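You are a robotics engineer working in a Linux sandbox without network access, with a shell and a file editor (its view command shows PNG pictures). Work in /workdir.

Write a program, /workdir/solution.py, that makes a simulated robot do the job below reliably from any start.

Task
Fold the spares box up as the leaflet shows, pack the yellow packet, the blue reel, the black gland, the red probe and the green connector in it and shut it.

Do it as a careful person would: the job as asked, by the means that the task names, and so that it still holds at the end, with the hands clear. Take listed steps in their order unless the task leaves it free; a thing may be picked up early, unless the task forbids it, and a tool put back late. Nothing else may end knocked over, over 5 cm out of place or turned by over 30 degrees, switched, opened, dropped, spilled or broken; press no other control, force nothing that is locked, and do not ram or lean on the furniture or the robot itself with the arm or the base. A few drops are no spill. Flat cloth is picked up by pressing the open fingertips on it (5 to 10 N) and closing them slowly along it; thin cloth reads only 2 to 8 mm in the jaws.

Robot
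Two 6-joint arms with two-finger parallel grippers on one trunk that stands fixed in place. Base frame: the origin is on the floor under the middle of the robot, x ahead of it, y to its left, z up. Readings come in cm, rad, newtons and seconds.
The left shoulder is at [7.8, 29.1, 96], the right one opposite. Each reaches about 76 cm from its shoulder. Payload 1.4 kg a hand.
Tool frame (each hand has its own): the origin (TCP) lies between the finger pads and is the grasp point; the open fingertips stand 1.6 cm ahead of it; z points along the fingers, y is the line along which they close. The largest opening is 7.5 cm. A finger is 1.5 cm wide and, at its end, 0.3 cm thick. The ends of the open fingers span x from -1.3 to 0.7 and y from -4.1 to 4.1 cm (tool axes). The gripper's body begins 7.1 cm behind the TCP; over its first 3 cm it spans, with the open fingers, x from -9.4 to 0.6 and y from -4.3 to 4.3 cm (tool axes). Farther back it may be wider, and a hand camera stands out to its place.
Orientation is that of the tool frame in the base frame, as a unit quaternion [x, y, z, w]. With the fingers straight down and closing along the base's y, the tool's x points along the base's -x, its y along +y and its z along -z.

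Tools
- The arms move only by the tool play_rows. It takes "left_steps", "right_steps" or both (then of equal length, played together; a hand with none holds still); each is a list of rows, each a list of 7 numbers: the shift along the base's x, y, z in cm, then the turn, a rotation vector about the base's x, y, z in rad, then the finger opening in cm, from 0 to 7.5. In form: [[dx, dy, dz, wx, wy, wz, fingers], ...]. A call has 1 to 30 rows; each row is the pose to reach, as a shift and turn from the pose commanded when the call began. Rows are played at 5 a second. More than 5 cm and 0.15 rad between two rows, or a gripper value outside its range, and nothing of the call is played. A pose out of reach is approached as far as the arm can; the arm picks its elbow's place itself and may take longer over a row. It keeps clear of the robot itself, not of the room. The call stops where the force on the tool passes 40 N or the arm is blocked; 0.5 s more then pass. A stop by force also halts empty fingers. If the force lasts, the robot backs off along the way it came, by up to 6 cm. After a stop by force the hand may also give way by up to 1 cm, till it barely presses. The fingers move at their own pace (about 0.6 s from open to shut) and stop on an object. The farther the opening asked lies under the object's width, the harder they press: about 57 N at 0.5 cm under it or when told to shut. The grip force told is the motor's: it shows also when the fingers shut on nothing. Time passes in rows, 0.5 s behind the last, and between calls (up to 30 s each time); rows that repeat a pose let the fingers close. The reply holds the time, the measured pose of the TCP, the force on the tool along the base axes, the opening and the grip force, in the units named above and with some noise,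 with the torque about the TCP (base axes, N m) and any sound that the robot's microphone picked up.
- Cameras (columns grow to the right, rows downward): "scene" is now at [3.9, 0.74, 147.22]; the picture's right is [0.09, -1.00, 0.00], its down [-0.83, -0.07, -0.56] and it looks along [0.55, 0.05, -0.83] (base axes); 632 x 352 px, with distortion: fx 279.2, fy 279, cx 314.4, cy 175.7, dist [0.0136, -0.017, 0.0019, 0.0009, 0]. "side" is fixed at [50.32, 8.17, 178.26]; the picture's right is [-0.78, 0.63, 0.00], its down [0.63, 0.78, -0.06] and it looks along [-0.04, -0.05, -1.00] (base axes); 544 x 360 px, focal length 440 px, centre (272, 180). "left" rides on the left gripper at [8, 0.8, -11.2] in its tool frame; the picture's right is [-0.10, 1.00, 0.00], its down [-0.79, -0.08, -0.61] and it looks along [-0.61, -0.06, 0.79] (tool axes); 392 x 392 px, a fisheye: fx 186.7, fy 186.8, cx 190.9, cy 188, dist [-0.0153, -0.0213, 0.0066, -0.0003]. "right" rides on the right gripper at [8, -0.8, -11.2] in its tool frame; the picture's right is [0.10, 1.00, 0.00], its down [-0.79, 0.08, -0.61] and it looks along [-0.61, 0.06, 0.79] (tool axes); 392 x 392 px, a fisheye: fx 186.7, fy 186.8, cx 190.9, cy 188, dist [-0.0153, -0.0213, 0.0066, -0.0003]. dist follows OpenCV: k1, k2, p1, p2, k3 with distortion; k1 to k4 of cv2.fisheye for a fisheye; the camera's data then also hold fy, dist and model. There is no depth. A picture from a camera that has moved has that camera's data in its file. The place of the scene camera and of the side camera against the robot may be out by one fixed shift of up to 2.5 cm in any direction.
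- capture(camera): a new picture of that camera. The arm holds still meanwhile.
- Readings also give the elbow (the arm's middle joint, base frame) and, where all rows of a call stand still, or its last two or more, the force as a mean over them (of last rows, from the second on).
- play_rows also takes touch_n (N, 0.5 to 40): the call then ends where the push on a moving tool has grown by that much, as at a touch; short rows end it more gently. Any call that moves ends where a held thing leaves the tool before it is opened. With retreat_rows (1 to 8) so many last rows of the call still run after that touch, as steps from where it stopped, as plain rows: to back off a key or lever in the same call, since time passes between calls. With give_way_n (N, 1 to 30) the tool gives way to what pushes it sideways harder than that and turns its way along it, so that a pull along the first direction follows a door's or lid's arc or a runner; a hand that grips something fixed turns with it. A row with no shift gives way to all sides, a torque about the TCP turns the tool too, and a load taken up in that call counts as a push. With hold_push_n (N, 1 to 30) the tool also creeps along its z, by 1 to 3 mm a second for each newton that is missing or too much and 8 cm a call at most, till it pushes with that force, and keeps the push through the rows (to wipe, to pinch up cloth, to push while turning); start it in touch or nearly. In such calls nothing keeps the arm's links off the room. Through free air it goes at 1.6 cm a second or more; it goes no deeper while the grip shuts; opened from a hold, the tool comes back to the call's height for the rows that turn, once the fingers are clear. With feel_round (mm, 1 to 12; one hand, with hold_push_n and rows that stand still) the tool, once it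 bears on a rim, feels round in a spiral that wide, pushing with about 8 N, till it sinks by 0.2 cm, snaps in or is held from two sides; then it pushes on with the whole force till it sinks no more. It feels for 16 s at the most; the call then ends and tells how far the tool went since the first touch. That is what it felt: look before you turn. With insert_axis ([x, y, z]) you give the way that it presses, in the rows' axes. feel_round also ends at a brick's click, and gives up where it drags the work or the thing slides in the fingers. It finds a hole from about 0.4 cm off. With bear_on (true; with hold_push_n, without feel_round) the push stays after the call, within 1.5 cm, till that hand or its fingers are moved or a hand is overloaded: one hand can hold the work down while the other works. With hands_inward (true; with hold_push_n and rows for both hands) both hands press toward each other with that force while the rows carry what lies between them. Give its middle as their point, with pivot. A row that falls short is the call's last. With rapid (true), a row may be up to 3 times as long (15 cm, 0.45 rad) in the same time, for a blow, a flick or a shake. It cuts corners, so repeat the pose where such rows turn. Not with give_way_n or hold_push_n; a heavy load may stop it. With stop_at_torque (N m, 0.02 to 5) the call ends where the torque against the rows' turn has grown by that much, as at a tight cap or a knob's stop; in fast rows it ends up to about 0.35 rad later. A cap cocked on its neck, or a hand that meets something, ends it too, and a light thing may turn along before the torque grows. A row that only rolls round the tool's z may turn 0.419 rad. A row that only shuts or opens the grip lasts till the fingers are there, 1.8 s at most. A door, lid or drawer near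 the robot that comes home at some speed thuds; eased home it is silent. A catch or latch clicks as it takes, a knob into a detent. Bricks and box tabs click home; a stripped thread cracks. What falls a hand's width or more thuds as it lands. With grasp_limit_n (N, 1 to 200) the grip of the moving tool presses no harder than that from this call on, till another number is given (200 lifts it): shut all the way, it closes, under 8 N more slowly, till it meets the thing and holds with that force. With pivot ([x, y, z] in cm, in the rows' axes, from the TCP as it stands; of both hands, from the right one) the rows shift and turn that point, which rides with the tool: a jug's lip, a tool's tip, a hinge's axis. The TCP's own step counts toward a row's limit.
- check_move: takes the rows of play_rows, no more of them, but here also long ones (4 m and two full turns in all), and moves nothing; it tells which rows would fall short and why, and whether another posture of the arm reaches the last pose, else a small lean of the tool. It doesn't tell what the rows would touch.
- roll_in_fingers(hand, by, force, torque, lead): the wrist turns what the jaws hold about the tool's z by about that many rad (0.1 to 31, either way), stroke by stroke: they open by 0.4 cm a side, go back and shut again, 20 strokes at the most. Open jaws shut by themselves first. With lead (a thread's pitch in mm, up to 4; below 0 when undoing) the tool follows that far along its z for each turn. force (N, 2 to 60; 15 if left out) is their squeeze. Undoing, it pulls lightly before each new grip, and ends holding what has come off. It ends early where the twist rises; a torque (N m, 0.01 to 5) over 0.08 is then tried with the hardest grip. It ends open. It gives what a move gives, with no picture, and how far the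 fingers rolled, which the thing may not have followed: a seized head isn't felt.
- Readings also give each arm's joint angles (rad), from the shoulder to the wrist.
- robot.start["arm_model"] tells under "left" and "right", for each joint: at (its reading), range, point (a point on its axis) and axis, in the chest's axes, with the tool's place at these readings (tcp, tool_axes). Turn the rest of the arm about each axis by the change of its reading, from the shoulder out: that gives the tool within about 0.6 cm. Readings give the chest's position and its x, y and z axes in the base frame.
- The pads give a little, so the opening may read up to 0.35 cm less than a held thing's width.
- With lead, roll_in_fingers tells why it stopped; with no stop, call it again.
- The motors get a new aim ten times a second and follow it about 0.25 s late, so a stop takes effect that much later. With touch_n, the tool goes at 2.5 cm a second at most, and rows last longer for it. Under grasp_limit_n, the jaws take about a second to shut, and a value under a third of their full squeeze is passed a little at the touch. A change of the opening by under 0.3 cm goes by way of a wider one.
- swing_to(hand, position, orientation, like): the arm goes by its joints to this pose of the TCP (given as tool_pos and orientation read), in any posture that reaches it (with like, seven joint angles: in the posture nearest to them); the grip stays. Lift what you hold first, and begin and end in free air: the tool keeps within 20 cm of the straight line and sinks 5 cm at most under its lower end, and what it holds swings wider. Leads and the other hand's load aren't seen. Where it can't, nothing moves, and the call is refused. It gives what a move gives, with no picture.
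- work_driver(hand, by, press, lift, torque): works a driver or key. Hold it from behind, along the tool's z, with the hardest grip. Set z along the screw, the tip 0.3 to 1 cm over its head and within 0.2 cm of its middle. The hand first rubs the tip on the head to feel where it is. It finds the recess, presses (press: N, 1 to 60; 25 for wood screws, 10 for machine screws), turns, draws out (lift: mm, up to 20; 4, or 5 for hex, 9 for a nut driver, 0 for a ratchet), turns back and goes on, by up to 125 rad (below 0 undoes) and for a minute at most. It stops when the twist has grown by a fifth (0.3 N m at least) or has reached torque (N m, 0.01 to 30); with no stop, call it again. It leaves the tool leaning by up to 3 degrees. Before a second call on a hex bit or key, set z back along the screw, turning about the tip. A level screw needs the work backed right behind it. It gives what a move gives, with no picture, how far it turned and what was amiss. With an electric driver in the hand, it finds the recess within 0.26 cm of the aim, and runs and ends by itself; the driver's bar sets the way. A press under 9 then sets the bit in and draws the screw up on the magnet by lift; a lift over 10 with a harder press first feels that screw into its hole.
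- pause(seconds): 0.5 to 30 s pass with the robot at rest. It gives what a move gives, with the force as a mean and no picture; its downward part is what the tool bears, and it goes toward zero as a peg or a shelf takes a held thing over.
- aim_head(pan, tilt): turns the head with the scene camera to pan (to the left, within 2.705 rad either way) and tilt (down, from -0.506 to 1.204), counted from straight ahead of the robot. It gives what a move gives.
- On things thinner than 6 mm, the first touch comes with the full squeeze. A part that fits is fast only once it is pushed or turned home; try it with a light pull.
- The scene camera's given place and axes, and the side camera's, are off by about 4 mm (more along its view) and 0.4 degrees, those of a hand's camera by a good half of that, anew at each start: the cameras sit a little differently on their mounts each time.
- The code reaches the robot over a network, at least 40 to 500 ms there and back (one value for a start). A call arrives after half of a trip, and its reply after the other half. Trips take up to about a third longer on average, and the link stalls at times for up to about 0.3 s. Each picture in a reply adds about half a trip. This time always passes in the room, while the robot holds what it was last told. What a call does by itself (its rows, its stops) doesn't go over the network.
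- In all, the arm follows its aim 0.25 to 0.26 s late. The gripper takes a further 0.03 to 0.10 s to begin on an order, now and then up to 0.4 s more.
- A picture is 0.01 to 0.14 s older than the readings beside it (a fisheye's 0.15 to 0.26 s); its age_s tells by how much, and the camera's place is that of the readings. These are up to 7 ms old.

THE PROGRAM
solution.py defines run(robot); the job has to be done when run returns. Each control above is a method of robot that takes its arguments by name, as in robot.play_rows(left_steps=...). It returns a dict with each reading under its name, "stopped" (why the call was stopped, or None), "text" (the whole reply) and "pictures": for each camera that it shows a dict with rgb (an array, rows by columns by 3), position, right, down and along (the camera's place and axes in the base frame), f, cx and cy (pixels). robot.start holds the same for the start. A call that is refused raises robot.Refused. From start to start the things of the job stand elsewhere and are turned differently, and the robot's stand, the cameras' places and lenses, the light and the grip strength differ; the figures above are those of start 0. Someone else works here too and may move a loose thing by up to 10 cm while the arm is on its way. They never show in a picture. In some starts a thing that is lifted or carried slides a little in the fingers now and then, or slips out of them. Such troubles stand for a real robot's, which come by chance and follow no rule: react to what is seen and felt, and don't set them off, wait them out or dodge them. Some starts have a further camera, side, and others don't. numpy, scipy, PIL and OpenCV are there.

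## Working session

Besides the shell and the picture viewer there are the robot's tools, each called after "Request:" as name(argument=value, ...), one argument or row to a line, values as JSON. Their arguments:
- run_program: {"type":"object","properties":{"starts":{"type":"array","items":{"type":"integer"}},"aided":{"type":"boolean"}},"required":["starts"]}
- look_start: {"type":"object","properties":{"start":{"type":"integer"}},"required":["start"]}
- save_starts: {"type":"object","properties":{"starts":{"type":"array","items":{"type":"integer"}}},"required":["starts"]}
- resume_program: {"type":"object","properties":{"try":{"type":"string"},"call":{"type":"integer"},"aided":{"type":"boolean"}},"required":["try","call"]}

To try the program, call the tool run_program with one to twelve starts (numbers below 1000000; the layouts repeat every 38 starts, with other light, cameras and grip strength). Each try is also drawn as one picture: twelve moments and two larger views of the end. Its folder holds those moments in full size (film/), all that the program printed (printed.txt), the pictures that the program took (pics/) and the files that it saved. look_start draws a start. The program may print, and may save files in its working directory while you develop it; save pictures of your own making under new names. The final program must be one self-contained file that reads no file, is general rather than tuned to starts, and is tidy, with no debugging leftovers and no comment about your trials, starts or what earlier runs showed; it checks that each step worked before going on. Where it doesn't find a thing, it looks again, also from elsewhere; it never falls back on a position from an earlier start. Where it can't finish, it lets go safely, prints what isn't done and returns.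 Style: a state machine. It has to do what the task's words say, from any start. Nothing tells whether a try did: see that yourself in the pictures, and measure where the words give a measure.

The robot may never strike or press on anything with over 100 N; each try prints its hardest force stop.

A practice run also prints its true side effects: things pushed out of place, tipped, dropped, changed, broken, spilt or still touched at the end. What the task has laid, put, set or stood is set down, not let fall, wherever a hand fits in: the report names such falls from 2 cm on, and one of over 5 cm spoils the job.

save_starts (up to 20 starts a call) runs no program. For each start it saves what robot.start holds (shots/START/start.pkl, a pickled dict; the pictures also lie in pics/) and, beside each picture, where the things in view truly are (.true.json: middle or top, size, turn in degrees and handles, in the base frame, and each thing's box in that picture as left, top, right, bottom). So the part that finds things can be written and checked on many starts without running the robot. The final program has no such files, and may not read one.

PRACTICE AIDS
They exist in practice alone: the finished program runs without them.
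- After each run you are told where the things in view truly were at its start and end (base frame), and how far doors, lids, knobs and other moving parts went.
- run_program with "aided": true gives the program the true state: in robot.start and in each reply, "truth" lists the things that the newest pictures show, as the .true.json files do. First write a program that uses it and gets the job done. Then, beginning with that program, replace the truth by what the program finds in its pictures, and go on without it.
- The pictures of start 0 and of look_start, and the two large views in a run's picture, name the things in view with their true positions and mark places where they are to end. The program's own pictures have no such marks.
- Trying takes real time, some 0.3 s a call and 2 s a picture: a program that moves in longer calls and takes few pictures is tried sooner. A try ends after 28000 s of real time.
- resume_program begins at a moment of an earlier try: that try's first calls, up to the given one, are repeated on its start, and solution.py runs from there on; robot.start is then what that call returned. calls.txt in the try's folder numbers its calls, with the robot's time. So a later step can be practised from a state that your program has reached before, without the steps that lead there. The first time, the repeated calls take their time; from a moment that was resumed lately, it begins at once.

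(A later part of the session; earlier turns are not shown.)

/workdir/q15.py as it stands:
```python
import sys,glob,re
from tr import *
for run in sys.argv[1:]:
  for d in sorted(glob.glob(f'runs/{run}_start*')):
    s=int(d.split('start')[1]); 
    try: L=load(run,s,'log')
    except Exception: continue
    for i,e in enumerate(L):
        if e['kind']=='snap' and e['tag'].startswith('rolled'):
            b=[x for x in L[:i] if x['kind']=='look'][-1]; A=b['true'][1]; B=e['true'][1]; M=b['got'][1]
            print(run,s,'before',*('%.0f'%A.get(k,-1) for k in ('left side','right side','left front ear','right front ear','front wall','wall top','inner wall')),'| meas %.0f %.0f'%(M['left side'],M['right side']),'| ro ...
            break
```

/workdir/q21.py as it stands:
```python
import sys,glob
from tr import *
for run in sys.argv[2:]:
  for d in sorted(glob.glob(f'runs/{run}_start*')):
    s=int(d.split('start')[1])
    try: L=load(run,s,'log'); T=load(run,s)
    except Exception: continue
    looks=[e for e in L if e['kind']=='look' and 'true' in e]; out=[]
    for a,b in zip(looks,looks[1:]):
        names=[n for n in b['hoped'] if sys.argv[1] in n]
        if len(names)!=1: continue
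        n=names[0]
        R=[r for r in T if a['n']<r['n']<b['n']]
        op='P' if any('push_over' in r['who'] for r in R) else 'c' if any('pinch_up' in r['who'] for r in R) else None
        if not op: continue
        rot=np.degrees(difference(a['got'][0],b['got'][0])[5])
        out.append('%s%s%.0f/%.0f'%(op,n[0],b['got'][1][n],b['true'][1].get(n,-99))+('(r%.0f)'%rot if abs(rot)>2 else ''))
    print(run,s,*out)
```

Request:
run_program(
  starts=[27,29,30,31,32,35,37,39,58,44,50,74],
  aided=true,
)

```text
start 27: the simulator could not run this start; take another

start 29: the simulator could not run this start; take another

start 30: the simulator could not run this start; take another

start 31: the program ran to its end; ended at 2734 s after 928 calls; force stops 1, the hardest at 40 N; side effects: none; picture: runs/066_start31/film.png
truly, at the start (base frame, cm): spares box middle [41.7, -1.0, 72.1], turned 153.0 degrees; yellow packet middle [41.3, 24.7, 73.0], turned 115.0 degrees; spares box inside top [41.6, -1.2, 72.3], turned 153.0 degrees; blue reel middle [63.3, 14.8, 72.9], turned -95.0 degrees; black gland middle [52.3, 20.9, 73.1], turned -126.0 degrees; red probe middle [51.9, -20.2, 73.0], turned -17.0 degrees; green connector middle [56.9, -29.9, 73.0], turned -15.0 degrees; spares box lid middle [33.2, -17.9, 72.1], turned to -0.0 degrees (shut 90.0, open 0.0); spares box back wall middle [37.3, -9.7, 72.1], turned to -0.0 degrees (shut 90.0, open 0.0); spares box right front ear middle [35.6, 12.9, 72.1], turned to -0.0 degrees (shut 90.0, open 0.0); spares box right lid wing middle [23.6, -13.4, 72.1], turned to 0.0 degrees (shut 90.0, open 0.0); spares box right back ear middle [26.9, -4.4, 72.1], turned to 0.0 degrees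 (shut 90.0, open 0.0); spares box lid flap middle [29.2, -25.7, 72.1], turned to 0.0 degrees (shut 90.0, open 0.0); spares box left lid wing middle [42.5, -23.0, 72.1], turned to 0.0 degrees (shut 90.0, open 0.0); spares box inner wall middle [48.7, 12.8, 72.1], turned to -0.0 degrees (shut 90.0, open 0.0); spares box left back ear middle [47.8, -14.9, 72.1], turned to 0.0 degrees (shut 90.0, open 0.0)
truly, at the end (base frame, cm): spares box middle [40.4, 0.3, 72.1], turned -178.0 degrees; yellow packet middle [44.2, 2.9, 73.3], turned 3.0 degrees; spares box inside top [40.4, 0.1, 72.3], turned -178.0 degrees; blue reel middle [43.7, -3.0, 73.2], turned 177.0 degrees; black gland middle [37.0, -3.2, 73.4], turned -89.0 degrees; red probe middle [37.5, 3.3, 73.3], turned -88.0 degrees; green connector middle [36.9, 0.2, 73.3], turned 1.0 degrees; spares box wall top middle [40.2, 7.1, 77.3], turned to 87.8 degrees (shut 90.0, open 0.0); spares box right front ear middle [34.0, 6.9, 74.7], turned to 89.6 degrees (shut 90.0, open 0.0); spares box front wall middle [40.2, 7.4, 74.7], turned to 89.4 degrees (shut 90.0, open 0.0); spares box inner wall middle [40.2, 6.7, 74.8], turned to 91.4 degrees (shut 90.0, open 0.0); spares box lid flap middle [40.2, 6.3, 75.1], turned to 87.5 degrees (shut 90.0, open 0.0); spares box left front ear middle [46.4, 7.3, 74.7], turned to 89.6 degrees (shut 90.0, open 0.0); spares box lid middle [40.4, -0.4, 77.2], turned to 92.2 degrees (shut 90.0, open 0.0); spares box right lid wing middle [32.1, -0.4, 75.4], turned to 103.0 degrees (shut 90.0, open 0.0); spares box right side middle [31.2, 0.0, 74.7], turned to 89.7 degrees (shut 90.0, open 0.0)
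truly, parts that move: spares box lid turns from 90 (shut) to 0 (open) degrees: -0 at the start, -0.4 to 92.2 on the way, 92.2 at the end; spares box back wall turns from 90 (shut) to 0 (open) degrees: -0 at the start, -0.1 to 90.6 on the way, 87.8 at the end; spares box right front ear turns from 90 (shut) to 0 (open) degrees: -0 at the start, -29.9 to 172 on the way, 89.6 at the end; spares box right lid wing turns from 90 (shut) to 0 (open) degrees: 0 at the start, 0 to 172 on the way, 103 at the end; spares box right back ear turns from 90 (shut) to 0 (open) degrees: 0 at the start, -30.4 to 171.4 on the way, 92.6 at the end; spares box lid flap turns from 90 (shut) to 0 (open) degrees: 0 at the start, 0 to 127.9 on the way, 87.5 at the end; spares box left lid wing turns from 90 (shut) to 0 (open) degrees: 0 at the start, 0 to 170.8 on the way, 102.2 at the end; spares box inner wall turns from 90 (shut) to 0 (open) degrees: -0 at the start, -1.4 to 113.8 on the way, 91.4 at the end

start 32: the program ran to its end; ended at 1545 s after 575 calls; force stops 3, the hardest at 40 N; side effects: none; picture: runs/066_start32/film.png
truly, at the start (base frame, cm): spares box middle [44.3, 5.6, 72.1], turned 174.0 degrees; yellow packet middle [27.8, 6.6, 73.0], turned 90.0 degrees; spares box inside top [44.3, 5.4, 72.3], turned 174.0 degrees; blue reel middle [57.0, 26.1, 72.9], turned -75.0 degrees; black gland middle [45.0, 33.5, 73.1], turned -119.0 degrees; red probe middle [44.6, -39.3, 73.0], turned -161.0 degrees; green connector middle [36.7, -29.5, 73.0], turned 146.0 degrees; spares box right front ear middle [33.7, 16.5, 72.1], turned to -0.0 degrees (shut 90.0, open 0.0); spares box front wall middle [45.3, 15.2, 72.1], turned to -0.0 degrees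 (shut 90.0, open 0.0); spares box right side middle [32.7, 6.8, 72.1], turned to 0.0 degrees (shut 90.0, open 0.0); spares box wall top middle [45.6, 18.1, 72.1], turned to -0.0 degrees (shut 90.0, open 0.0); spares box inner wall middle [45.9, 20.9, 72.1], turned to -0.0 degrees (shut 90.0, open 0.0); spares box right lid wing middle [31.8, -12.5, 72.1], turned to 0.0 degrees (shut 90.0, open 0.0); spares box right back ear middle [31.7, -2.9, 72.1], turned to 0.0 degrees (shut 90.0, open 0.0); spares box lid middle [42.4, -13.3, 72.1], turned to -0.0 degrees (shut 90.0, open 0.0); spares box back wall middle [43.3, -4.1, 72.1], turned to -0.0 degrees (shut 90.0, open 0.0)
truly, at the end (base frame, cm): spares box middle [40.0, -0.5, 72.1], turned -179.0 degrees; yellow packet middle [35.4, 32.0, 73.0], turned -176.0 degrees; spares box inside top [40.0, -0.6, 72.3], turned -179.0 degrees; blue reel middle [57.0, 26.1, 72.9], turned -75.0 degrees; black gland middle [45.0, 33.5, 73.1], turned -119.0 degrees; red probe middle [44.6, -39.3, 73.0], turned -161.0 degrees; green connector middle [34.0, -38.3, 73.0], turned 164.0 degrees; surge arrester socket middle [37.0, -53.5, 74.3], turned -83.0 degrees; black plug-in fuse middle [35.0, -61.0, 73.1], turned -86.0 degrees; spares box lid flap middle [40.5, -28.1, 72.2], turned to 0.2 degrees (shut 90.0, open 0.0); red plug-in fuse middle [35.0, -67.0, 73.1], turned -98.0 degrees; black fuse holder middle [50.0, -55.5, 75.1], turned -94.0 degrees; spares box right lid wing middle [29.7, -19.9, 72.2], turned to 0.3 degrees (shut 90.0, open 0.0); red fuse holder middle [50.0, -61.5, 75.1], turned -85.0 degrees; spares box lid middle [40.3, -19.4, 72.2], turned to -0.1 degrees (shut 90.0, open 0.0)
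truly, parts that move: spares box right front ear turns from 90 (shut) to 0 (open) degrees: -0 at the start, -30.5 to 172 on the way, 159.3 at the end; spares box front wall turns from 90 (shut) to 0 (open) degrees: -0 at the start, -0.2 to 127.9 on the way, 81.3 at the end; spares box right side turns from 90 (shut) to 0 (open) degrees: 0 at the start, 0 to 149.1 on the way, 54.2 at the end; spares box wall top turns from 90 (shut) to 0 (open) degrees: -0 at the start, -0.2 to 162.5 on the way, 155.5 at the end; spares box inner wall turns from 90 (shut) to 0 (open) degrees: -0 at the start, -23.1 to 6.5 on the way, -3.1 at the end; spares box right lid wing turns from 90 (shut) to 0 (open) degrees: 0 at the start, 0 to 0.4 on the way, 0.3 at the end; spares box right back ear turns from 90 (shut) to 0 (open) degrees: 0 at the start, -31 to 167 on the way, 93.5 at the end; spares box lid turns from 90 (shut) to 0 (open) degrees: -0 at the start, -0.3 to 0.1 on the way, -0.1 at the end

start 35: the program ran to its end; ended at 2457 s after 883 calls; force stops 1, the hardest at 40 N; side effects: none; picture: runs/066_start35/film.png
truly, at the start (base frame, cm): spares box middle [47.0, 6.9, 72.1], turned -158.0 degrees; yellow packet middle [56.7, 37.2, 73.0], turned -33.0 degrees; spares box inside top [47.1, 6.8, 72.3], turned -158.0 degrees; blue reel middle [65.7, 37.1, 72.9], turned -54.0 degrees; black gland middle [62.3, 27.9, 73.1], turned -160.0 degrees; red probe middle [61.0, -34.7, 73.0], turned -85.0 degrees; green connector middle [71.1, -24.6, 73.0], turned 41.0 degrees; surge arrester socket middle [42.0, -53.5, 74.3], turned -83.0 degrees; black plug-in fuse middle [40.0, -61.0, 73.1], turned -86.0 degrees; black fuse holder middle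 [55.0, -55.5, 75.1], turned -94.0 degrees; red plug-in fuse middle [40.0, -67.0, 73.1], turned -98.0 degrees; red fuse holder middle [55.0, -61.5, 75.1], turned -85.0 degrees; spares box right lid wing middle [44.4, -14.9, 72.1], turned to 0.0 degrees (shut 90.0, open 0.0); spares box lid flap middle [57.4, -18.7, 72.1], turned to 0.0 degrees (shut 90.0, open 0.0); spares box inner wall middle [41.2, 21.3, 72.1], turned to -0.0 degrees (shut 90.0, open 0.0)
truly, at the end (base frame, cm): spares box middle [40.4, -0.2, 72.1], turned -178.0 degrees; yellow packet middle [44.2, 2.8, 73.3], turned 2.0 degrees; spares box inside top [40.4, -0.4, 72.3], turned -178.0 degrees; blue reel middle [43.5, -3.5, 73.2], turned -141.0 degrees; black gland middle [36.9, -4.4, 73.4], turned 100.0 degrees; red probe middle [37.6, 2.6, 73.3], turned -86.0 degrees; green connector middle [36.8, -0.7, 73.3], turned 2.0 degrees; spares box wall top middle [40.1, 6.6, 77.3], turned to 80.7 degrees (shut 90.0, open 0.0); spares box right front ear middle [33.9, 6.4, 74.7], turned to 89.6 degrees (shut 90.0, open 0.0); spares box front wall middle [40.1, 6.9, 74.7], turned to 89.5 degrees (shut 90.0, open 0.0); spares box inner wall middle [40.1, 6.2, 74.8], turned to 98.4 degrees (shut 90.0, open 0.0); spares box lid flap middle [40.1, 5.8, 75.0], turned to 87.3 degrees (shut 90.0, open 0.0); spares box left front ear middle [46.3, 6.8, 74.7], turned to 89.6 degrees (shut 90.0, open 0.0); spares box lid middle [40.4, -0.9, 77.2], turned to 92.5 degrees (shut 90.0, open 0.0); spares box right lid wing middle [32.0, -0.9, 75.3], turned to 100.4 degrees (shut 90.0, open 0.0); spares box right side middle [31.2, -0.6, 74.7], turned to 89.7 degrees (shut 90.0, open 0.0)
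truly, parts that move: spares box right lid wing turns from 90 (shut) to 0 (open) degrees: 0 at the start, 0 to 167.9 on the way, 100.4 at the end; spares box lid flap turns from 90 (shut) to 0 (open) degrees: 0 at the start, 0 to 122.6 on the way, 87.3 at the end; spares box inner wall turns from 90 (shut) to 0 (open) degrees: -0 at the start, -0.9 to 113.3 on the way, 98.4 at the end; spares box wall top turns from 90 (shut) to 0 (open) degrees: -0 at the start, -0.1 to 98.4 on the way, 80.7 at the end; spares box front wall turns from 90 (shut) to 0 (open) degrees: -0 at the start, -0.2 to 90.6 on the way, 89.5 at the end; spares box right front ear turns from 90 (shut) to 0 (open) degrees: -0 at the start, -27.9 to 172 on the way, 89.6 at the end; spares box left front ear turns from 90 (shut) to 0 (open) degrees: -0 at the start, -21.4 to 172 on the way, 89.6 at the end; spares box right side turns from 90 (shut) to 0 (open) degrees: 0 at the start, 0 to 148.4 on the way, 89.7 at the end

start 37: the program ran to its end; ended at 2444 s after 839 calls; force stops 0; side effects: none; picture: runs/066_start37/film.png
truly, at the start (base frame, cm): spares box middle [35.7, 1.3, 72.1], turned 179.0 degrees; yellow packet middle [53.3, 17.1, 73.0], turned -110.0 degrees; spares box inside top [35.7, 1.1, 72.3], turned 179.0 degrees; blue reel middle [49.2, 29.6, 72.9], turned 99.0 degrees; black gland middle [28.7, 26.3, 73.1], turned -36.0 degrees; red probe middle [48.0, -30.8, 73.0], turned 14.0 degrees; green connector middle [54.9, -7.1, 73.0], turned 8.0 degrees; spares box back wall middle [35.4, -8.4, 72.1], turned to -0.0 degrees (shut 90.0, open 0.0); spares box right back ear middle [23.7, -8.1, 72.1], turned to 0.0 degrees (shut 90.0, open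 0.0); spares box lid middle [35.2, -17.6, 72.1], turned to -0.0 degrees (shut 90.0, open 0.0); spares box right side middle [23.9, 1.6, 72.1], turned to 0.0 degrees (shut 90.0, open 0.0); spares box right lid wing middle [24.6, -17.7, 72.1], turned to 0.0 degrees (shut 90.0, open 0.0); spares box left back ear middle [47.1, -8.7, 72.1], turned to 0.0 degrees (shut 90.0, open 0.0); spares box inner wall middle [36.0, 16.7, 72.1], turned to -0.0 degrees (shut 90.0, open 0.0); spares box left side middle [47.4, 1.0, 72.1], turned to 0.0 degrees (shut 90.0, open 0.0); spares box wall top middle [36.0, 13.9, 72.1], turned to -0.0 degrees (shut 90.0, open 0.0)
truly, at the end (base frame, cm): spares box middle [37.9, 1.4, 72.1], turned -177.0 degrees; yellow packet middle [41.7, 4.3, 73.3], turned -176.0 degrees; spares box inside top [37.9, 1.2, 72.3], turned -177.0 degrees; blue reel middle [41.3, -1.3, 73.2], turned 12.0 degrees; black gland middle [34.4, -2.1, 73.4], turned -86.0 degrees; red probe middle [34.5, 4.5, 73.3], turned -87.0 degrees; green connector middle [33.9, 1.4, 73.3], turned 3.0 degrees; spares box wall top middle [37.6, 8.2, 77.3], turned to 80.7 degrees (shut 90.0, open 0.0); spares box front wall middle [37.6, 8.6, 74.7], turned to 89.5 degrees (shut 90.0, open 0.0); spares box inner wall middle [37.6, 7.9, 74.8], turned to 98.4 degrees (shut 90.0, open 0.0); spares box lid flap middle [37.6, 7.4, 75.1], turned to 87.6 degrees (shut 90.0, open 0.0); spares box left front ear middle [43.8, 8.5, 74.7], turned to 89.6 degrees (shut 90.0, open 0.0); spares box lid middle [38.0, 0.7, 77.2], turned to 92.1 degrees (shut 90.0, open 0.0); spares box right back ear middle [31.9, -5.6, 74.7], turned to 92.7 degrees (shut 90.0, open 0.0); spares box right lid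 wing middle [29.6, 0.6, 75.4], turned to 99.6 degrees (shut 90.0, open 0.0); spares box right side middle [28.8, 1.0, 74.7], turned to 89.7 degrees (shut 90.0, open 0.0)
truly, parts that move: spares box back wall turns from 90 (shut) to 0 (open) degrees: -0 at the start, -0.1 to 90.7 on the way, 87.8 at the end; spares box right back ear turns from 90 (shut) to 0 (open) degrees: 0 at the start, -30.7 to 172 on the way, 92.7 at the end; spares box lid turns from 90 (shut) to 0 (open) degrees: -0 at the start, -0.3 to 92.2 on the way, 92.1 at the end; spares box right side turns from 90 (shut) to 0 (open) degrees: 0 at the start, 0 to 149 on the way, 89.7 at the end; spares box right lid wing turns from 90 (shut) to 0 (open) degrees: 0 at the start, 0 to 166.6 on the way, 99.6 at the end; spares box left back ear turns from 90 (shut) to 0 (open) degrees: 0 at the start, -25.3 to 171.9 on the way, 92.8 at the end; spares box inner wall turns from 90 (shut) to 0 (open) degrees: -0 at the start, -1.3 to 115.5 on the way, 98.4 at the end; spares box left side turns from 90 (shut) to 0 (open) degrees: 0 at the start, 0 to 147 on the way, 88.7 at the end

start 39: the simulator could not run this start; take another

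start 58: the program ran to its end; ended at 2607 s after 826 calls; force stops 0; side effects: none; picture: runs/066_start58/film.png
truly, at the start (base frame, cm): spares box middle [45.8, -5.1, 72.1], turned 177.0 degrees; yellow packet middle [66.1, 14.8, 73.0], turned -94.0 degrees; spares box inside top [45.8, -5.3, 72.3], turned 177.0 degrees; blue reel middle [38.8, 20.2, 72.9], turned -172.0 degrees; black gland middle [31.5, 15.6, 73.1], turned 74.0 degrees; red probe middle [32.6, -38.9, 73.0], turned 98.0 degrees; green connector middle [40.8, -43.1, 73.0], turned -74.0 degrees; spares box right front ear middle [34.6, 5.2, 72.1], turned to -0.0 degrees (shut 90.0, open 0.0); spares box inner wall middle [46.5, 10.4, 72.1], turned to -0.0 degrees (shut 90.0, open 0.0); spares box right lid wing middle [34.3, -23.8, 72.1], turned to 0.0 degrees (shut 90.0, open 0.0); spares box wall top middle [46.4, 7.5, 72.1], turned to -0.0 degrees (shut 90.0, open 0.0); spares box right side middle [34.1, -4.5, 72.1], turned to 0.0 degrees (shut 90.0, open 0.0); spares box front wall middle [46.2, 4.6, 72.1], turned to -0.0 degrees (shut 90.0, open 0.0); spares box right back ear middle [33.6, -14.2, 72.1], turned to 0.0 degrees (shut 90.0, open 0.0); spares box lid middle [44.9, -24.0, 72.1], turned to -0.0 degrees (shut 90.0, open 0.0); spares box back wall middle [45.3, -14.8, 72.1], turned to -0.0 degrees (shut 90.0, open 0.0)
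truly, at the end (base frame, cm): spares box middle [39.6, 0.9, 72.1], turned -179.0 degrees; yellow packet middle [43.6, 3.6, 73.3], turned 1.0 degrees; spares box inside top [39.6, 0.8, 72.3], turned -179.0 degrees; blue reel middle [42.9, -2.1, 73.2], turned 87.0 degrees; black gland middle [36.1, -2.3, 73.4], turned -88.0 degrees; red probe middle [36.0, 4.0, 73.3], turned 91.0 degrees; spares box wall top middle [39.5, 7.8, 77.3], turned to 81.6 degrees (shut 90.0, open 0.0); spares box right front ear middle [33.3, 7.7, 74.7], turned to 89.6 degrees (shut 90.0, open 0.0); spares box front wall middle [39.5, 8.1, 74.7], turned to 89.5 degrees (shut 90.0, open 0.0); spares box inner wall middle [39.5, 7.4, 74.8], turned to 97.5 degrees (shut 90.0, open 0.0); spares box lid flap middle [39.5, 7.0, 75.0], turned to 87.2 degrees (shut 90.0, open 0.0); spares box left front ear middle [45.7, 7.9, 74.7], turned to 89.6 degrees (shut 90.0, open 0.0); spares box lid middle [39.6, 0.3, 77.2], turned to 92.6 degrees (shut 90.0, open 0.0); spares box right lid wing middle [31.2, 0.4, 75.3], turned to 99.5 degrees (shut 90.0, open 0.0); spares box right side middle [30.4, 0.8, 74.7], turned to 89.8 degrees (shut 90.0, open 0.0); spares box right back ear middle [33.4, -5.8, 74.7], turned to 93.7 degrees (shut 90.0, open 0.0)
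truly, parts that move: spares box right front ear turns from 90 (shut) to 0 (open) degrees: -0 at the start, -28.7 to 172 on the way, 89.6 at the end; spares box inner wall turns from 90 (shut) to 0 (open) degrees: -0 at the start, -1.4 to 114.2 on the way, 97.5 at the end; spares box right lid wing turns from 90 (shut) to 0 (open) degrees: 0 at the start, 0 to 166.5 on the way, 99.5 at the end; spares box wall top turns from 90 (shut) to 0 (open) degrees: -0 at the start, -0.1 to 98.3 on the way, 81.6 at the end; spares box right side turns from 90 (shut) to 0 (open) degrees: 0 at the start, 0 to 148.6 on the way, 89.8 at the end; spares box front wall turns from 90 (shut) to 0 (open) degrees: -0 at the start, -0.2 to 90.6 on the way, 89.5 at the end; spares box right back ear turns from 90 (shut) to 0 (open) degrees: 0 at the start, -29.2 to 172 on the way, 93.7 at the end; spares box lid turns from 90 (shut) to 0 (open) degrees: -0 at the start, -0.2 to 92.6 on the way, 92.6 at the end

start 44: the program ran to its end; ended at 2403 s after 875 calls; force stops 0; side effects: none; picture: runs/066_start44/film.png
truly, at the start (base frame, cm): spares box middle [48.1, -3.0, 72.1], turned -169.0 degrees; yellow packet middle [51.2, 31.9, 73.0], turned 78.0 degrees; spares box inside top [48.1, -3.1, 72.3], turned -169.0 degrees; blue reel middle [40.8, 26.0, 72.9], turned -54.0 degrees; black gland middle [59.1, 17.4, 73.1], turned 92.0 degrees; red probe middle [37.5, -40.7, 73.0], turned 103.0 degrees; green connector middle [41.6, -33.5, 73.0], turned -44.0 degrees; spares box right back ear middle [38.5, -14.7, 72.1], turned to 0.0 degrees (shut 90.0, open 0.0); spares box right side middle [36.6, -5.2, 72.1], turned to 0.0 degrees (shut 90.0, open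 0.0); spares box right front ear middle [34.7, 4.3, 72.1], turned to -0.0 degrees (shut 90.0, open 0.0); spares box right lid wing middle [41.3, -23.9, 72.1], turned to 0.0 degrees (shut 90.0, open 0.0); spares box inner wall middle [45.1, 12.2, 72.1], turned to -0.0 degrees (shut 90.0, open 0.0); spares box wall top middle [45.7, 9.4, 72.1], turned to -0.0 degrees (shut 90.0, open 0.0); spares box front wall middle [46.2, 6.6, 72.1], turned to -0.0 degrees (shut 90.0, open 0.0); spares box back wall middle [49.9, -12.5, 72.1], turned to -0.0 degrees (shut 90.0, open 0.0); spares box lid middle [51.7, -21.6, 72.1], turned to -0.0 degrees (shut 90.0, open 0.0)
truly, at the end (base frame, cm): spares box middle [40.3, 1.2, 72.1], turned -178.0 degrees; yellow packet middle [44.0, 4.0, 73.3], turned 2.0 degrees; spares box inside top [40.3, 1.0, 72.3], turned -178.0 degrees; blue reel middle [43.3, -1.9, 73.2], turned -140.0 degrees; black gland middle [36.7, -2.3, 73.4], turned 92.0 degrees; red probe middle [36.2, 4.3, 73.3], turned 92.0 degrees; green connector middle [36.3, 1.2, 73.3], turned 2.0 degrees; spares box wall top middle [40.1, 8.1, 77.3], turned to 79.7 degrees (shut 90.0, open 0.0); spares box right front ear middle [33.9, 7.8, 74.7], turned to 89.6 degrees (shut 90.0, open 0.0); spares box front wall middle [40.1, 8.4, 74.7], turned to 89.5 degrees (shut 90.0, open 0.0); spares box inner wall middle [40.1, 7.7, 74.9], turned to 99.3 degrees (shut 90.0, open 0.0); spares box lid flap middle [40.1, 7.2, 75.0], turned to 87.2 degrees (shut 90.0, open 0.0); spares box left front ear middle [46.3, 8.3, 74.7], turned to 89.6 degrees (shut 90.0, open 0.0); spares box lid middle [40.4, 0.5, 77.2], turned to 92.7 degrees (shut 90.0, open 0.0); spares box right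 lid wing middle [31.6, 0.5, 75.2], turned to 87.9 degrees (shut 90.0, open 0.0); spares box right side middle [31.2, 0.9, 74.7], turned to 89.8 degrees (shut 90.0, open 0.0)
truly, parts that move: spares box right back ear turns from 90 (shut) to 0 (open) degrees: 0 at the start, -34.9 to 172 on the way, 93 at the end; spares box right side turns from 90 (shut) to 0 (open) degrees: 0 at the start, 0 to 150.1 on the way, 89.8 at the end; spares box right front ear turns from 90 (shut) to 0 (open) degrees: -0 at the start, -34.5 to 172 on the way, 89.6 at the end; spares box right lid wing turns from 90 (shut) to 0 (open) degrees: 0 at the start, 0 to 145.5 on the way, 87.9 at the end; spares box inner wall turns from 90 (shut) to 0 (open) degrees: -0 at the start, -1.5 to 113 on the way, 99.3 at the end; spares box wall top turns from 90 (shut) to 0 (open) degrees: -0 at the start, -0.1 to 96.6 on the way, 79.7 at the end; spares box front wall turns from 90 (shut) to 0 (open) degrees: -0 at the start, -0.2 to 90.5 on the way, 89.5 at the end; spares box back wall turns from 90 (shut) to 0 (open) degrees: -0 at the start, -0.3 to 90.6 on the way, 88 at the end

start 50: the program ran to its end; ended at 2697 s after 942 calls; force stops 0; side effects: none; picture: runs/066_start50/film.png
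truly, at the start (base frame, cm): spares box middle [50.8, 4.6, 72.1], turned 175.0 degrees; yellow packet middle [41.2, 27.7, 73.0], turned -8.0 degrees; spares box inside top [50.8, 4.4, 72.3], turned 175.0 degrees; blue reel middle [75.4, 37.2, 72.9], turned 34.0 degrees; black gland middle [51.4, 29.5, 73.1], turned -36.0 degrees; red probe middle [40.6, -31.0, 73.0], turned -19.0 degrees; green connector middle [70.0, -31.4, 73.0], turned 90.0 degrees; surge arrester socket middle [47.0, -53.5, 74.3], turned -83.0 degrees; black plug-in fuse middle [45.0, -61.0, 73.1], turned -86.0 degrees; red plug-in fuse middle [45.0, -67.0, 73.1], turned -98.0 degrees; black fuse holder middle [60.0, -55.5, 75.1], turned -94.0 degrees; red fuse holder middle [60.0, -61.5, 75.1], turned -85.0 degrees; spares box lid flap middle [48.5, -23.0, 72.1], turned to 0.0 degrees (shut 90.0, open 0.0); spares box right lid wing middle [38.6, -13.7, 72.1], turned to 0.0 degrees (shut 90.0, open 0.0); spares box lid middle [49.2, -14.3, 72.1], turned to -0.0 degrees (shut 90.0, open 0.0)
truly, at the end (base frame, cm): spares box middle [41.4, 0.3, 72.2], turned 179.0 degrees; yellow packet middle [41.0, 34.1, 73.0], turned 7.0 degrees; spares box inside top [41.4, 0.2, 72.3], turned 179.0 degrees; blue reel middle [67.4, 36.3, 72.9], turned 30.0 degrees; black gland middle [51.4, 29.5, 73.1], turned -36.0 degrees; red probe middle [40.8, -39.3, 73.0], turned -105.0 degrees; green connector middle [53.1, -36.4, 73.0], turned 84.0 degrees; spares box lid flap middle [40.8, -27.0, 73.3], turned to 33.7 degrees (shut 90.0, open 0.0); surge arrester socket middle [47.0, -53.5, 74.3], turned -83.0 degrees; spares box right lid wing middle [32.2, -18.7, 74.1], turned to 87.5 degrees (shut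 90.0, open 0.0); black plug-in fuse middle [45.0, -61.0, 73.1], turned -86.0 degrees; spares box lid middle [41.0, -18.6, 72.2], turned to 0.0 degrees (shut 90.0, open 0.0); red plug-in fuse middle [45.0, -67.0, 73.1], turned -98.0 degrees; spares box left lid wing middle [49.3, -19.1, 74.0], turned to 100.5 degrees (shut 90.0, open 0.0)
truly, parts that move: spares box lid flap turns from 90 (shut) to 0 (open) degrees: 0 at the start, 0 to 69.9 on the way, 33.7 at the end; spares box right lid wing turns from 90 (shut) to 0 (open) degrees: 0 at the start, 0 to 146.9 on the way, 87.5 at the end; spares box lid turns from 90 (shut) to 0 (open) degrees: -0 at the start, -0.2 to 0.5 on the way, 0 at the end; spares box right front ear turns from 90 (shut) to 0 (open) degrees: -0 at the start, -12.8 to 171 on the way, 89.6 at the end; spares box right side turns from 90 (shut) to 0 (open) degrees: 0 at the start, 0 to 142.4 on the way, 88.9 at the end; spares box front wall turns from 90 (shut) to 0 (open) degrees: -0 at the start, -0.3 to 90.5 on the way, 89.5 at the end; spares box wall top turns from 90 (shut) to 0 (open) degrees: -0 at the start, -0.2 to 96.4 on the way, 84.8 at the end; spares box inner wall turns from 90 (shut) to 0 (open) degrees: -0 at the start, -1.1 to 113.4 on the way, 94.4 at the end

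start 74: the program ran to its end; ended at 2390 s after 859 calls; force stops 0; side effects: none; picture: runs/066_start74/film.png
truly, at the start (base frame, cm): spares box middle [50.0, -20.2, 72.1], turned -28.0 degrees; yellow packet middle [63.5, 19.6, 73.0], turned -40.0 degrees; spares box inside top [50.1, -20.1, 72.3], turned -28.0 degrees; blue reel middle [41.7, 5.9, 72.9], turned 10.0 degrees; black gland middle [40.6, 19.8, 73.1], turned 13.0 degrees; red probe middle [43.4, -52.9, 73.0], turned -30.0 degrees; green connector middle [33.3, -40.9, 73.0], turned -69.0 degrees; spares box left front ear middle [35.1, -23.4, 72.1], turned to -0.0 degrees (shut 90.0, open 0.0); spares box inner wall middle [42.8, -33.9, 72.1], turned to -0.0 degrees (shut 90.0, open 0.0); spares box wall top middle [44.1, -31.4, 72.1], turned to -0.0 degrees (shut 90.0, open 0.0); spares box left side middle [39.6, -14.8, 72.1], turned to 0.0 degrees (shut 90.0, open 0.0); spares box front wall middle [45.5, -28.8, 72.1], turned to -0.0 degrees (shut 90.0, open 0.0); spares box left back ear middle [44.1, -6.2, 72.1], turned to 0.0 degrees (shut 90.0, open 0.0); spares box right front ear middle [55.8, -34.3, 72.1], turned to -0.0 degrees (shut 90.0, open 0.0); spares box back wall middle [54.5, -11.6, 72.1], turned to -0.0 degrees (shut 90.0, open 0.0); spares box right side middle [60.4, -25.6, 72.1], turned to 0.0 degrees (shut 90.0, open 0.0)
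truly, at the end (base frame, cm): spares box middle [38.6, -7.0, 72.1], turned -3.0 degrees; yellow packet middle [42.0, -9.8, 73.3], turned 177.0 degrees; spares box inside top [38.6, -6.9, 72.3], turned -3.0 degrees; blue reel middle [41.8, -3.9, 73.2], turned 53.0 degrees; black gland middle [35.2, -3.2, 73.4], turned 87.0 degrees; green connector middle [34.6, -7.0, 73.3], turned -3.0 degrees; spares box wall top middle [38.2, -13.9, 77.3], turned to 79.8 degrees (shut 90.0, open 0.0); spares box left front ear middle [32.0, -13.5, 74.7], turned to 89.6 degrees (shut 90.0, open 0.0); spares box front wall middle [38.2, -14.2, 74.7], turned to 89.5 degrees (shut 90.0, open 0.0); spares box inner wall middle [38.2, -13.5, 74.9], turned to 99.2 degrees (shut 90.0, open 0.0); spares box lid flap middle [38.2, -13.1, 75.1], turned to 87.4 degrees (shut 90.0, open 0.0); spares box right front ear middle [44.4, -14.2, 74.7], turned to 89.6 degrees (shut 90.0, open 0.0); spares box lid middle [38.6, -6.4, 77.2], turned to 92.4 degrees (shut 90.0, open 0.0); spares box left lid wing middle [29.8, -6.2, 75.3], turned to 87.9 degrees (shut 90.0, open 0.0); spares box left side middle [29.4, -6.5, 74.7], turned to 89.7 degrees (shut 90.0, open 0.0); spares box left back ear middle [32.6, 0.0, 74.7], turned to 92.7 degrees (shut 90.0, open 0.0)
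truly, parts that move: spares box left front ear turns from 90 (shut) to 0 (open) degrees: -0 at the start, -33.1 to 172 on the way, 89.6 at the end; spares box inner wall turns from 90 (shut) to 0 (open) degrees: -0 at the start, -1.3 to 113 on the way, 99.2 at the end; spares box wall top turns from 90 (shut) to 0 (open) degrees: -0 at the start, -0.1 to 98.4 on the way, 79.8 at the end; spares box left side turns from 90 (shut) to 0 (open) degrees: 0 at the start, 0 to 149.7 on the way, 89.7 at the end; spares box front wall turns from 90 (shut) to 0 (open) degrees: -0 at the start, -0.2 to 90.6 on the way, 89.5 at the end; spares box left back ear turns from 90 (shut) to 0 (open) degrees: 0 at the start, -33.6 to 172 on the way, 92.7 at the end; spares box right front ear turns from 90 (shut) to 0 (open) degrees: -0 at the start, -29.7 to 172 on the way, 89.6 at the end; spares box back wall turns from 90 (shut) to 0 (open) degrees: -0 at the start, -0.4 to 90.7 on the way, 87.9 at the end
```

```bash
cd /workdir; ls -d runs/066*; for s in 27 29 30 39; do tail -n 3 runs/066_start$s/printed.txt 2>/dev/null | cut -c1-150; done; python3 q21.py wing 066; python3 q21.py flap 066; python3 q21.py side 066; python3 q15.py 066; free -m
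```

```text
runs/066_start27
runs/066_start29
runs/066_start30
runs/066_start31
runs/066_start32
runs/066_start35
runs/066_start37
runs/066_start39
runs/066_start44
runs/066_start50
runs/066_start58
runs/066_start74
  look 328s LS=0/1? @39.2,5.3,190 
pinch_up left left side 0.0 1
   <left (1, 10, 4) 1.0>
drag 
  look 428s  @40.2,1.4,188 
drag 
  parts 26,27 56,17 50,25 35,-57 29,-40
  look 419s  @36.9,-3.5,168 
drag 
  look 464s WT=12/12 @38.6,5.0,186 
pinch_up left left side 0 0
   <left (1, 0, 4) 2.2>
066 27
066 29
066 30
066 31 cl1/0 cl11/10 cl25/26 cr17/20 cr35/37 Pl101/102 Pr80/79 Pr106/103
066 32
066 35 cl4/3 cl3/2 cl3/2 cl4/4 cl24/25 cr18/22 cr41/41 Pl94/98 Pr78/76 Pr104/101
066 37 cl3/4 cl17/20 cl30/32 cr23/24 cr46/45 Pl100/99 Pr72/73 Pr101/100
066 39
066 44 cl11/11 cl29/30 cr10/15 cr29/33 Pl98/103 Pr76/73 Pr86/85
066 50 cl10/10 cl30/30 cr18/18 cr39/37 Pl76/80 Pl84/89(r-2) Pl84/90 Pl84/91 Pl92/101 Pr74/69 Pr72/79 Pr80/79 Pr80/79 Pr70/88
066 58 cl7/7 cl25/26 cr17/19 cr38/38 Pl99/101 Pr72/72 Pr103/100
066 74 cr1/1 cr24/23 cl26/23 cl43/42 Pr94/94 Pl70/73 Pl86/85
066 27
066 29
066 30
066 31 cf4/5 cf25/26 Pf60/62
066 32
066 35 cf11/12 cf31/31 Pf60/60
066 37 cf22/24 Pf54/60
066 39
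066 44 cf22/23 Pf60/62
066 50 cf19/18 cf36/34
066 58 cf16/17 cf31/33 Pf60/64
066 74 cf3/1 cf25/25 Pf60/59
066 27 cl0/1
066 29
066 30
066 31 cl-0/0 cl-0/0 cl14/14 cl28/28 cr24/23 cr48/47 Pl84/86 Pr88/89
066 32 cl13/13 cl32/32 cr20/20 cr43/42 Pl86/87 Pr90/89
066 35 cl14/15 cl32/32 cr22/22 cr44/44 Pl84/86 Pr92/88
066 37 cl1/0 cl19/18 cl33/33 cr24/23 cr54/56 Pl88/87 Pr88/89
066 39
066 44 cl5/6 cl26/26 cr17/18 cr36/36 Pl86/86 Pr88/89
066 50 cl4/5 cl22/22 cr25/21 cr23/21 cr23/21 Pl84/86 Pr86/84(r3)
066 58 cl14/14 cl28/29 cr24/23 cr48/46 Pl86/87 Pr90/88
066 74 cr-0/0 cr-0/0 cr-0/0 cr23/22 cl20/20 cl43/41 Pr80/86 Pr88/89 Pl88/89
066 31 before 84 87 98 98 0 15 -1 | meas 86 86 | rolled [ 4.1 -5.5  2.7] 88 77 53 88 88 98 91
066 32 before 86 86 97 96 0 11 -1 | meas 88 86 | rolled [ 3.4 -3.   5.4] 119 36 3 48 49 97 158
066 35 before 87 87 97 97 0 17 -0 | meas 86 84 | rolled [ 4.1 -5.4  2.9] 91 98 24 90 90 97 93
066 37 before 86 89 98 98 0 16 -0 | meas 88 90 | rolled [ 4.1 -5.5  2.8] 91 98 24 91 92 98 94
066 44 before 87 87 94 95 0 5 10 | meas 86 84 | rolled [ 4.2 -5.4  2.8] 88 86 41 89 89 94 90
066 50 before 87 84 97 95 0 16 0 | meas 86 82 | rolled [ 4.1 -5.4  2.7] 89 80 46 88 88 97 92
066 58 before 88 89 99 96 -0 13 -1 | meas 88 90 | rolled [ 4.1 -5.3  3. ] 91 98 21 91 91 94 93
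066 74 before 90 90 93 98 0 18 -0 | meas 90 90 | rolled [-4.2 -5.4  3. ] 91 98 24 91 92 93 94
               total        used        free      shared  buff/cache   available
Mem:            3987         499        2964          13         804        3487
Swap:              0           0           0
```

```bash
cd /workdir && grep -n "fold_ear" -A200 runs/066_start32/printed.txt | grep -v "^\S*\s*$" | cut -c1-190 | head -64
```

```text
42:fold_ear right left back ear
43-   <right (30, 12, 0, 0) 1.0>
44:fold_ear right right back ear
45-   <right (30, 12, 0, 0) 1.3>
46-  look 851s WT=12/11 LS=86/87? LBE=94/96? RS=90/89? RBE=88/94? @40.0,0.5,182 
47:fold_ear left left front ear
48-   <left (30, -3, 90, 8) 2.1>
49:fold_ear left right front ear
50-   <left (30, 12, 0, 8) 1.5>
51-  look 937s WT=12/11 LS=88/86? LFE=98/97 RS=86/86 RFE=96/96 @40.0,0.6,182 
53-     rolled [ 3.4 -3.   5.4] FW=119 WT=36 IW=3 LS=48 RS=49 LFE=97? RFE=158 @40.3,0.1,182 t0 gap 4.11 f0 [-3.1, 0.4, 15.9] [-1.0, 0.6, 21.4]
54-   STOP 374 row 6 (left hand): the arm was blocked (hand on something outside); t [0.6, 0.2, 3.2] [-0.6, -0.2, 0.4]
55-     down 4 17.5 [ 3.3 -3.7  2.2] FW=126 WT=90 IW=6 LS=37 RS=37 LFE=97? RFE=169 @40.8,-0.6,182 t0 gap 3.78 f4 [1.3, 0.0, 16.5] [-1.2, 0.9, 22.1]
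56-   STOP 378 row 5 (left hand): the held thing left the tool; the commanded pose i [0.8, -2.0, 1.2] [0.4, 0.8, 0.1]
58-     squeezed [ 2.6 -6.1  4.1] FW=92 WT=162 IW=-20 LS=53 RS=53 LFE=97? RFE=164 @41.0,-0.5,182 t0 gap 0.75 f36 [-4.6, 2.0, 18.9] [-1.6, 0.0, 23.2]
59-     relaxed 0.05 [ 2.5 -6.   3.7] FW=90 WT=162 IW=-18 LS=53 RS=53 LFE=97? RFE=163 @41.0,-0.5,182 t0 gap 1.06 f25 [-3.9, 3.0, 17.0] [-1.0, -0.8, 21.8]
60-     eased [ 2.7 -6.1  3.6] FW=90 WT=162 IW=-18 LS=53 RS=53 LFE=97? RFE=163 @41.0,-0.5,182 t0 gap 1.06 f26 [-3.8, 2.5, 25.3] [-0.7, 0.4, 22.0]
61-   STOP 388 row 2 (left hand): the force on the tool passed its limit at 40 N (th [0.4, -0.2, -0.4] [-2.1, -0.6, 0.2]
62-     squeezed [ 2.9 -5.9  2.8] FW=86 WT=162 IW=-13 LS=54 RS=54 LFE=97? RFE=161 @41.1,-0.6,181 t0 gap 1.59 f57 [0.1, 2.0, 7.3] [-1.1, -0.3, 23.3]
63-     let go [ 7.4 -7.3  9. ] FW=85 WT=152 IW=-3 LS=54 RS=54 LFE=97? RFE=161 @41.1,-0.6,181 t0 gap 6.53 f0 [-0.1, 0.2, 0.1] [-1.1, 0.9, 22.9]
64-  look 1059s FW=88/85 WT=72/152 IW=78/-3 RS=86/54 RFE=96/161 POSE 0.5 0.2 -1.0 @41.3,0.0,180 
66-     rolled [ 6.3 -6.5  1.3] FW=85 WT=152 IW=-2 LS=54 RS=54 LFE=162? RFE=162 @41.1,-0.6,181 t0 gap 3.96 f1 [-0.8, -0.3, 1.3] [-0.2, 1.3, 20.1]
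67-     down 0 8 [ 6.3 -6.5  1.3] FW=85 WT=152 IW=-2 LS=54 RS=54 LFE=162? RFE=162 @41.1,-0.6,181 t0 gap 3.96 f1 [-0.8, -0.3, 1.3] [-0.2, 1.3, 20.1]
69-     squeezed [ 5.3 -5.8  1.5] FW=83 WT=161 IW=-10 LS=54 RS=54 LFE=162? RFE=159 @41.2,-0.7,181 t0 gap 2.33 f48 [-2.1, 4.1, 6.4] [0.4, 0.4, 19.2]
70-     let go [ 6.9 -6.9  8.9] FW=82 WT=155 IW=-3 LS=54 RS=54 LFE=162? RFE=160 @41.2,-0.8,181 t0 gap 6.48 f0 [0.6, 0.2, -0.8] [-0.1, 0.2, 19.8]
71-  look 1123s FW=88/82 WT=74/155 IW=72/-3 RFE=96/160 POSE 0.6 0.3 -1.3 @41.5,-0.1,179 share 0.58
73-     rolled [ 6.4 -6.5  1.4] FW=83 WT=153 IW=-3 LS=54 RS=54 LFE=160? RFE=161 @41.2,-0.8,181 t0 gap 3.97 f0 [-0.4, 0.2, 0.0] [0.3, 0.0, 20.7]
74-     down 0 8 [ 6.4 -6.5  1.4] FW=83 WT=153 IW=-3 LS=54 RS=54 LFE=160? RFE=161 @41.2,-0.8,181 t0 gap 3.97 f0 [-0.4, 0.2, 0.0] [0.3, 0.0, 20.7]
76-     squeezed [ 5.4 -5.8  1.6] FW=82 WT=161 IW=-9 LS=54 RS=54 LFE=160? RFE=159 @41.4,-0.9,179 t0 gap 2.22 f50 [-2.0, 3.7, 6.4] [-0.2, 0.3, 20.6]
77-     let go [ 6.8 -6.8  8.9] FW=82 WT=155 IW=-3 LS=54 RS=54 LFE=160? RFE=159 @41.4,-0.9,179 t0 gap 6.50 f0 [0.3, -0.5, -2.4] [-0.5, -0.3, 21.2]
78-  look 1187s FW=88/82 WT=74/155 IW=72/-3 RFE=96/160 POSE 0.5 0.2 -1.0 @41.6,-0.2,178 share 0.59
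80-  look 1221s WT=74/155 IW=72/-3 RFE=96/160 POSE 0.9 0.2 -2.1 @40.6,-0.0,177 share 0.51
82-     rolled [ 6.3 -6.4  1.4] FW=82 WT=154 IW=-3 LS=54 RS=54 LFE=160? RFE=161 @40.0,-0.7,180 t0 gap 3.98 f0 [-1.5, 0.9, 1.6] [0.0, 0.9, 20.1]
83-     down 0 8 [ 6.3 -6.4  1.4] FW=82 WT=154 IW=-3 LS=54 RS=54 LFE=160? RFE=161 @40.0,-0.7,180 t0 gap 3.98 f0 [-1.5, 0.9, 1.6] [0.0, 0.9, 20.1]
85-     squeezed [ 5.2 -5.7  1.8] FW=80 WT=161 IW=-7 LS=54 RS=54 LFE=160? RFE=158 @40.2,-0.9,178 t1 gap 2.17 f48 [-2.1, 3.7, 7.6] [-0.3, -0.8, 20.0]
86-     let go [ 6.9 -6.8  8.9] FW=80 WT=156 IW=-3 LS=54 RS=54 LFE=160? RFE=158 @40.2,-1.0,178 t0 gap 6.51 f0 [0.4, -0.8, -1.1] [-0.7, 0.5, 20.5]
87-  look 1282s FW=84/80 WT=76/156 IW=72/-3 RFE=96/159 @40.3,-0.4,177 share 0.59
89-     rolled [ 6.4 -6.6  1.3] FW=82 WT=155 IW=-3 LS=54 RS=54 LFE=159? RFE=160 @40.2,-1.0,178 t0 gap 3.88 f0 [-0.3, 0.4, 0.3] [-0.9, 0.3, 20.3]
90-     down 0 8 [ 6.4 -6.6  1.3] FW=82 WT=155 IW=-3 LS=54 RS=54 LFE=159? RFE=160 @40.2,-1.0,178 t0 gap 3.88 f0 [-0.3, 0.4, 0.3] [-0.9, 0.3, 20.3]
92-     squeezed [ 5.4 -5.9  1.8] FW=81 WT=161 IW=-8 LS=54 RS=54 LFE=159? RFE=158 @40.3,-1.1,178 t1 gap 2.22 f49 [-2.9, 4.7, 7.9] [1.0, -0.4, 20.7]
93-   STOP 497 row 1 (right hand): the force on the tool passed its limit at 40 N (t [0.1, 0.7, 0.1] [0.6, 0.3, -0.2]
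95-  look 1352s FW=82/81 WT=86/156 IW=66/-3 RS=86/54 RFE=96/159 @40.4,-0.6,176 share 0.58
97-     rolled [ 6.4 -6.7  1.2] FW=83 WT=154 IW=-3 LS=54 RS=54 LFE=160? RFE=160 @40.3,-1.2,178 t0 gap 4.01 f0 [-1.3, 1.1, 1.5] [-0.8, 0.4, 19.6]
98-     down 0 8 [ 6.4 -6.7  1.2] FW=83 WT=154 IW=-3 LS=54 RS=54 LFE=160? RFE=160 @40.3,-1.2,178 t0 gap 4.01 f0 [-1.3, 1.1, 1.5] [-0.8, 0.4, 19.6]
100-     squeezed [ 5.4 -5.9  1.7] FW=81 WT=161 IW=-8 LS=54 RS=54 LFE=160? RFE=158 @40.4,-1.3,177 t1 gap 2.23 f50 [-3.1, 4.4, 7.3] [-0.1, -1.5, 19.9]
101-   STOP 522 row 1 (right hand): the force on the tool passed its limit at 40 N (t [-0.1, 1.3, -0.7] [-1.2, -0.7, 3.3]
103-  look 1422s FW=82/81 WT=84/156 IW=66/-3 RS=86/54 RFE=96/159 POSE 0.5 0.1 -1.1 @40.6,-0.8,176 share 0.58
105-  look 1461s WT=84/155 IW=66/-3 RFE=96/160 POSE 0.5 0.1 -1.1 @40.0,0.3,181 
107-     rolled [ 6.2 -6.6  1.4] FW=82 WT=153 IW=-3 LS=54 RS=54 LFE=160? RFE=161 @39.8,-0.3,182 t0 gap 3.93 f0 [-1.4, 0.2, 2.1] [-1.3, 0.8, 20.7]
108-     down 0 8 [ 6.2 -6.6  1.4] FW=82 WT=153 IW=-3 LS=54 RS=54 LFE=160? RFE=161 @39.8,-0.3,182 t0 gap 3.93 f0 [-1.4, 0.2, 2.1] [-1.3, 0.8, 20.7]
110-     squeezed [ 5.4 -5.9  1.7] FW=81 WT=161 IW=-8 LS=54 RS=54 LFE=160? RFE=159 @40.0,-0.4,181 t1 gap 2.25 f48 [-2.4, 4.5, 6.9] [-0.4, -0.6, 20.1]
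111-     let go [ 7.1 -6.9  8.7] FW=81 WT=156 IW=-3 LS=54 RS=54 LFE=160? RFE=159 @40.0,-0.4,181 t0 gap 6.50 f0 [0.8, 0.3, -0.5] [0.4, -0.3, 20.5]
112-  look 1521s FW=82/81 WT=31/156 IW=47/-3 RFE=96/159 POSE 0.4 0.2 -0.9 @40.2,0.1,180 share 0.58
113-Stopped because rolling over the front wall failed. Not done: rolling over the front wall, folding in the wings and the flap, raising the lid, packing the parts, shutting the box.
114-Not packed: yellow packet, blue reel, black gland, red probe, green connector.
115-FINAL FRONT rolling over the front wall failed FW=81 WT=156 IW=-3 LS=54? LFE=159 LBE=95? RS=54 RFE=159 RBE=94 @40.0,-0.5,181 t0
116-END sim 1544 real 2144 cpu 165 
```

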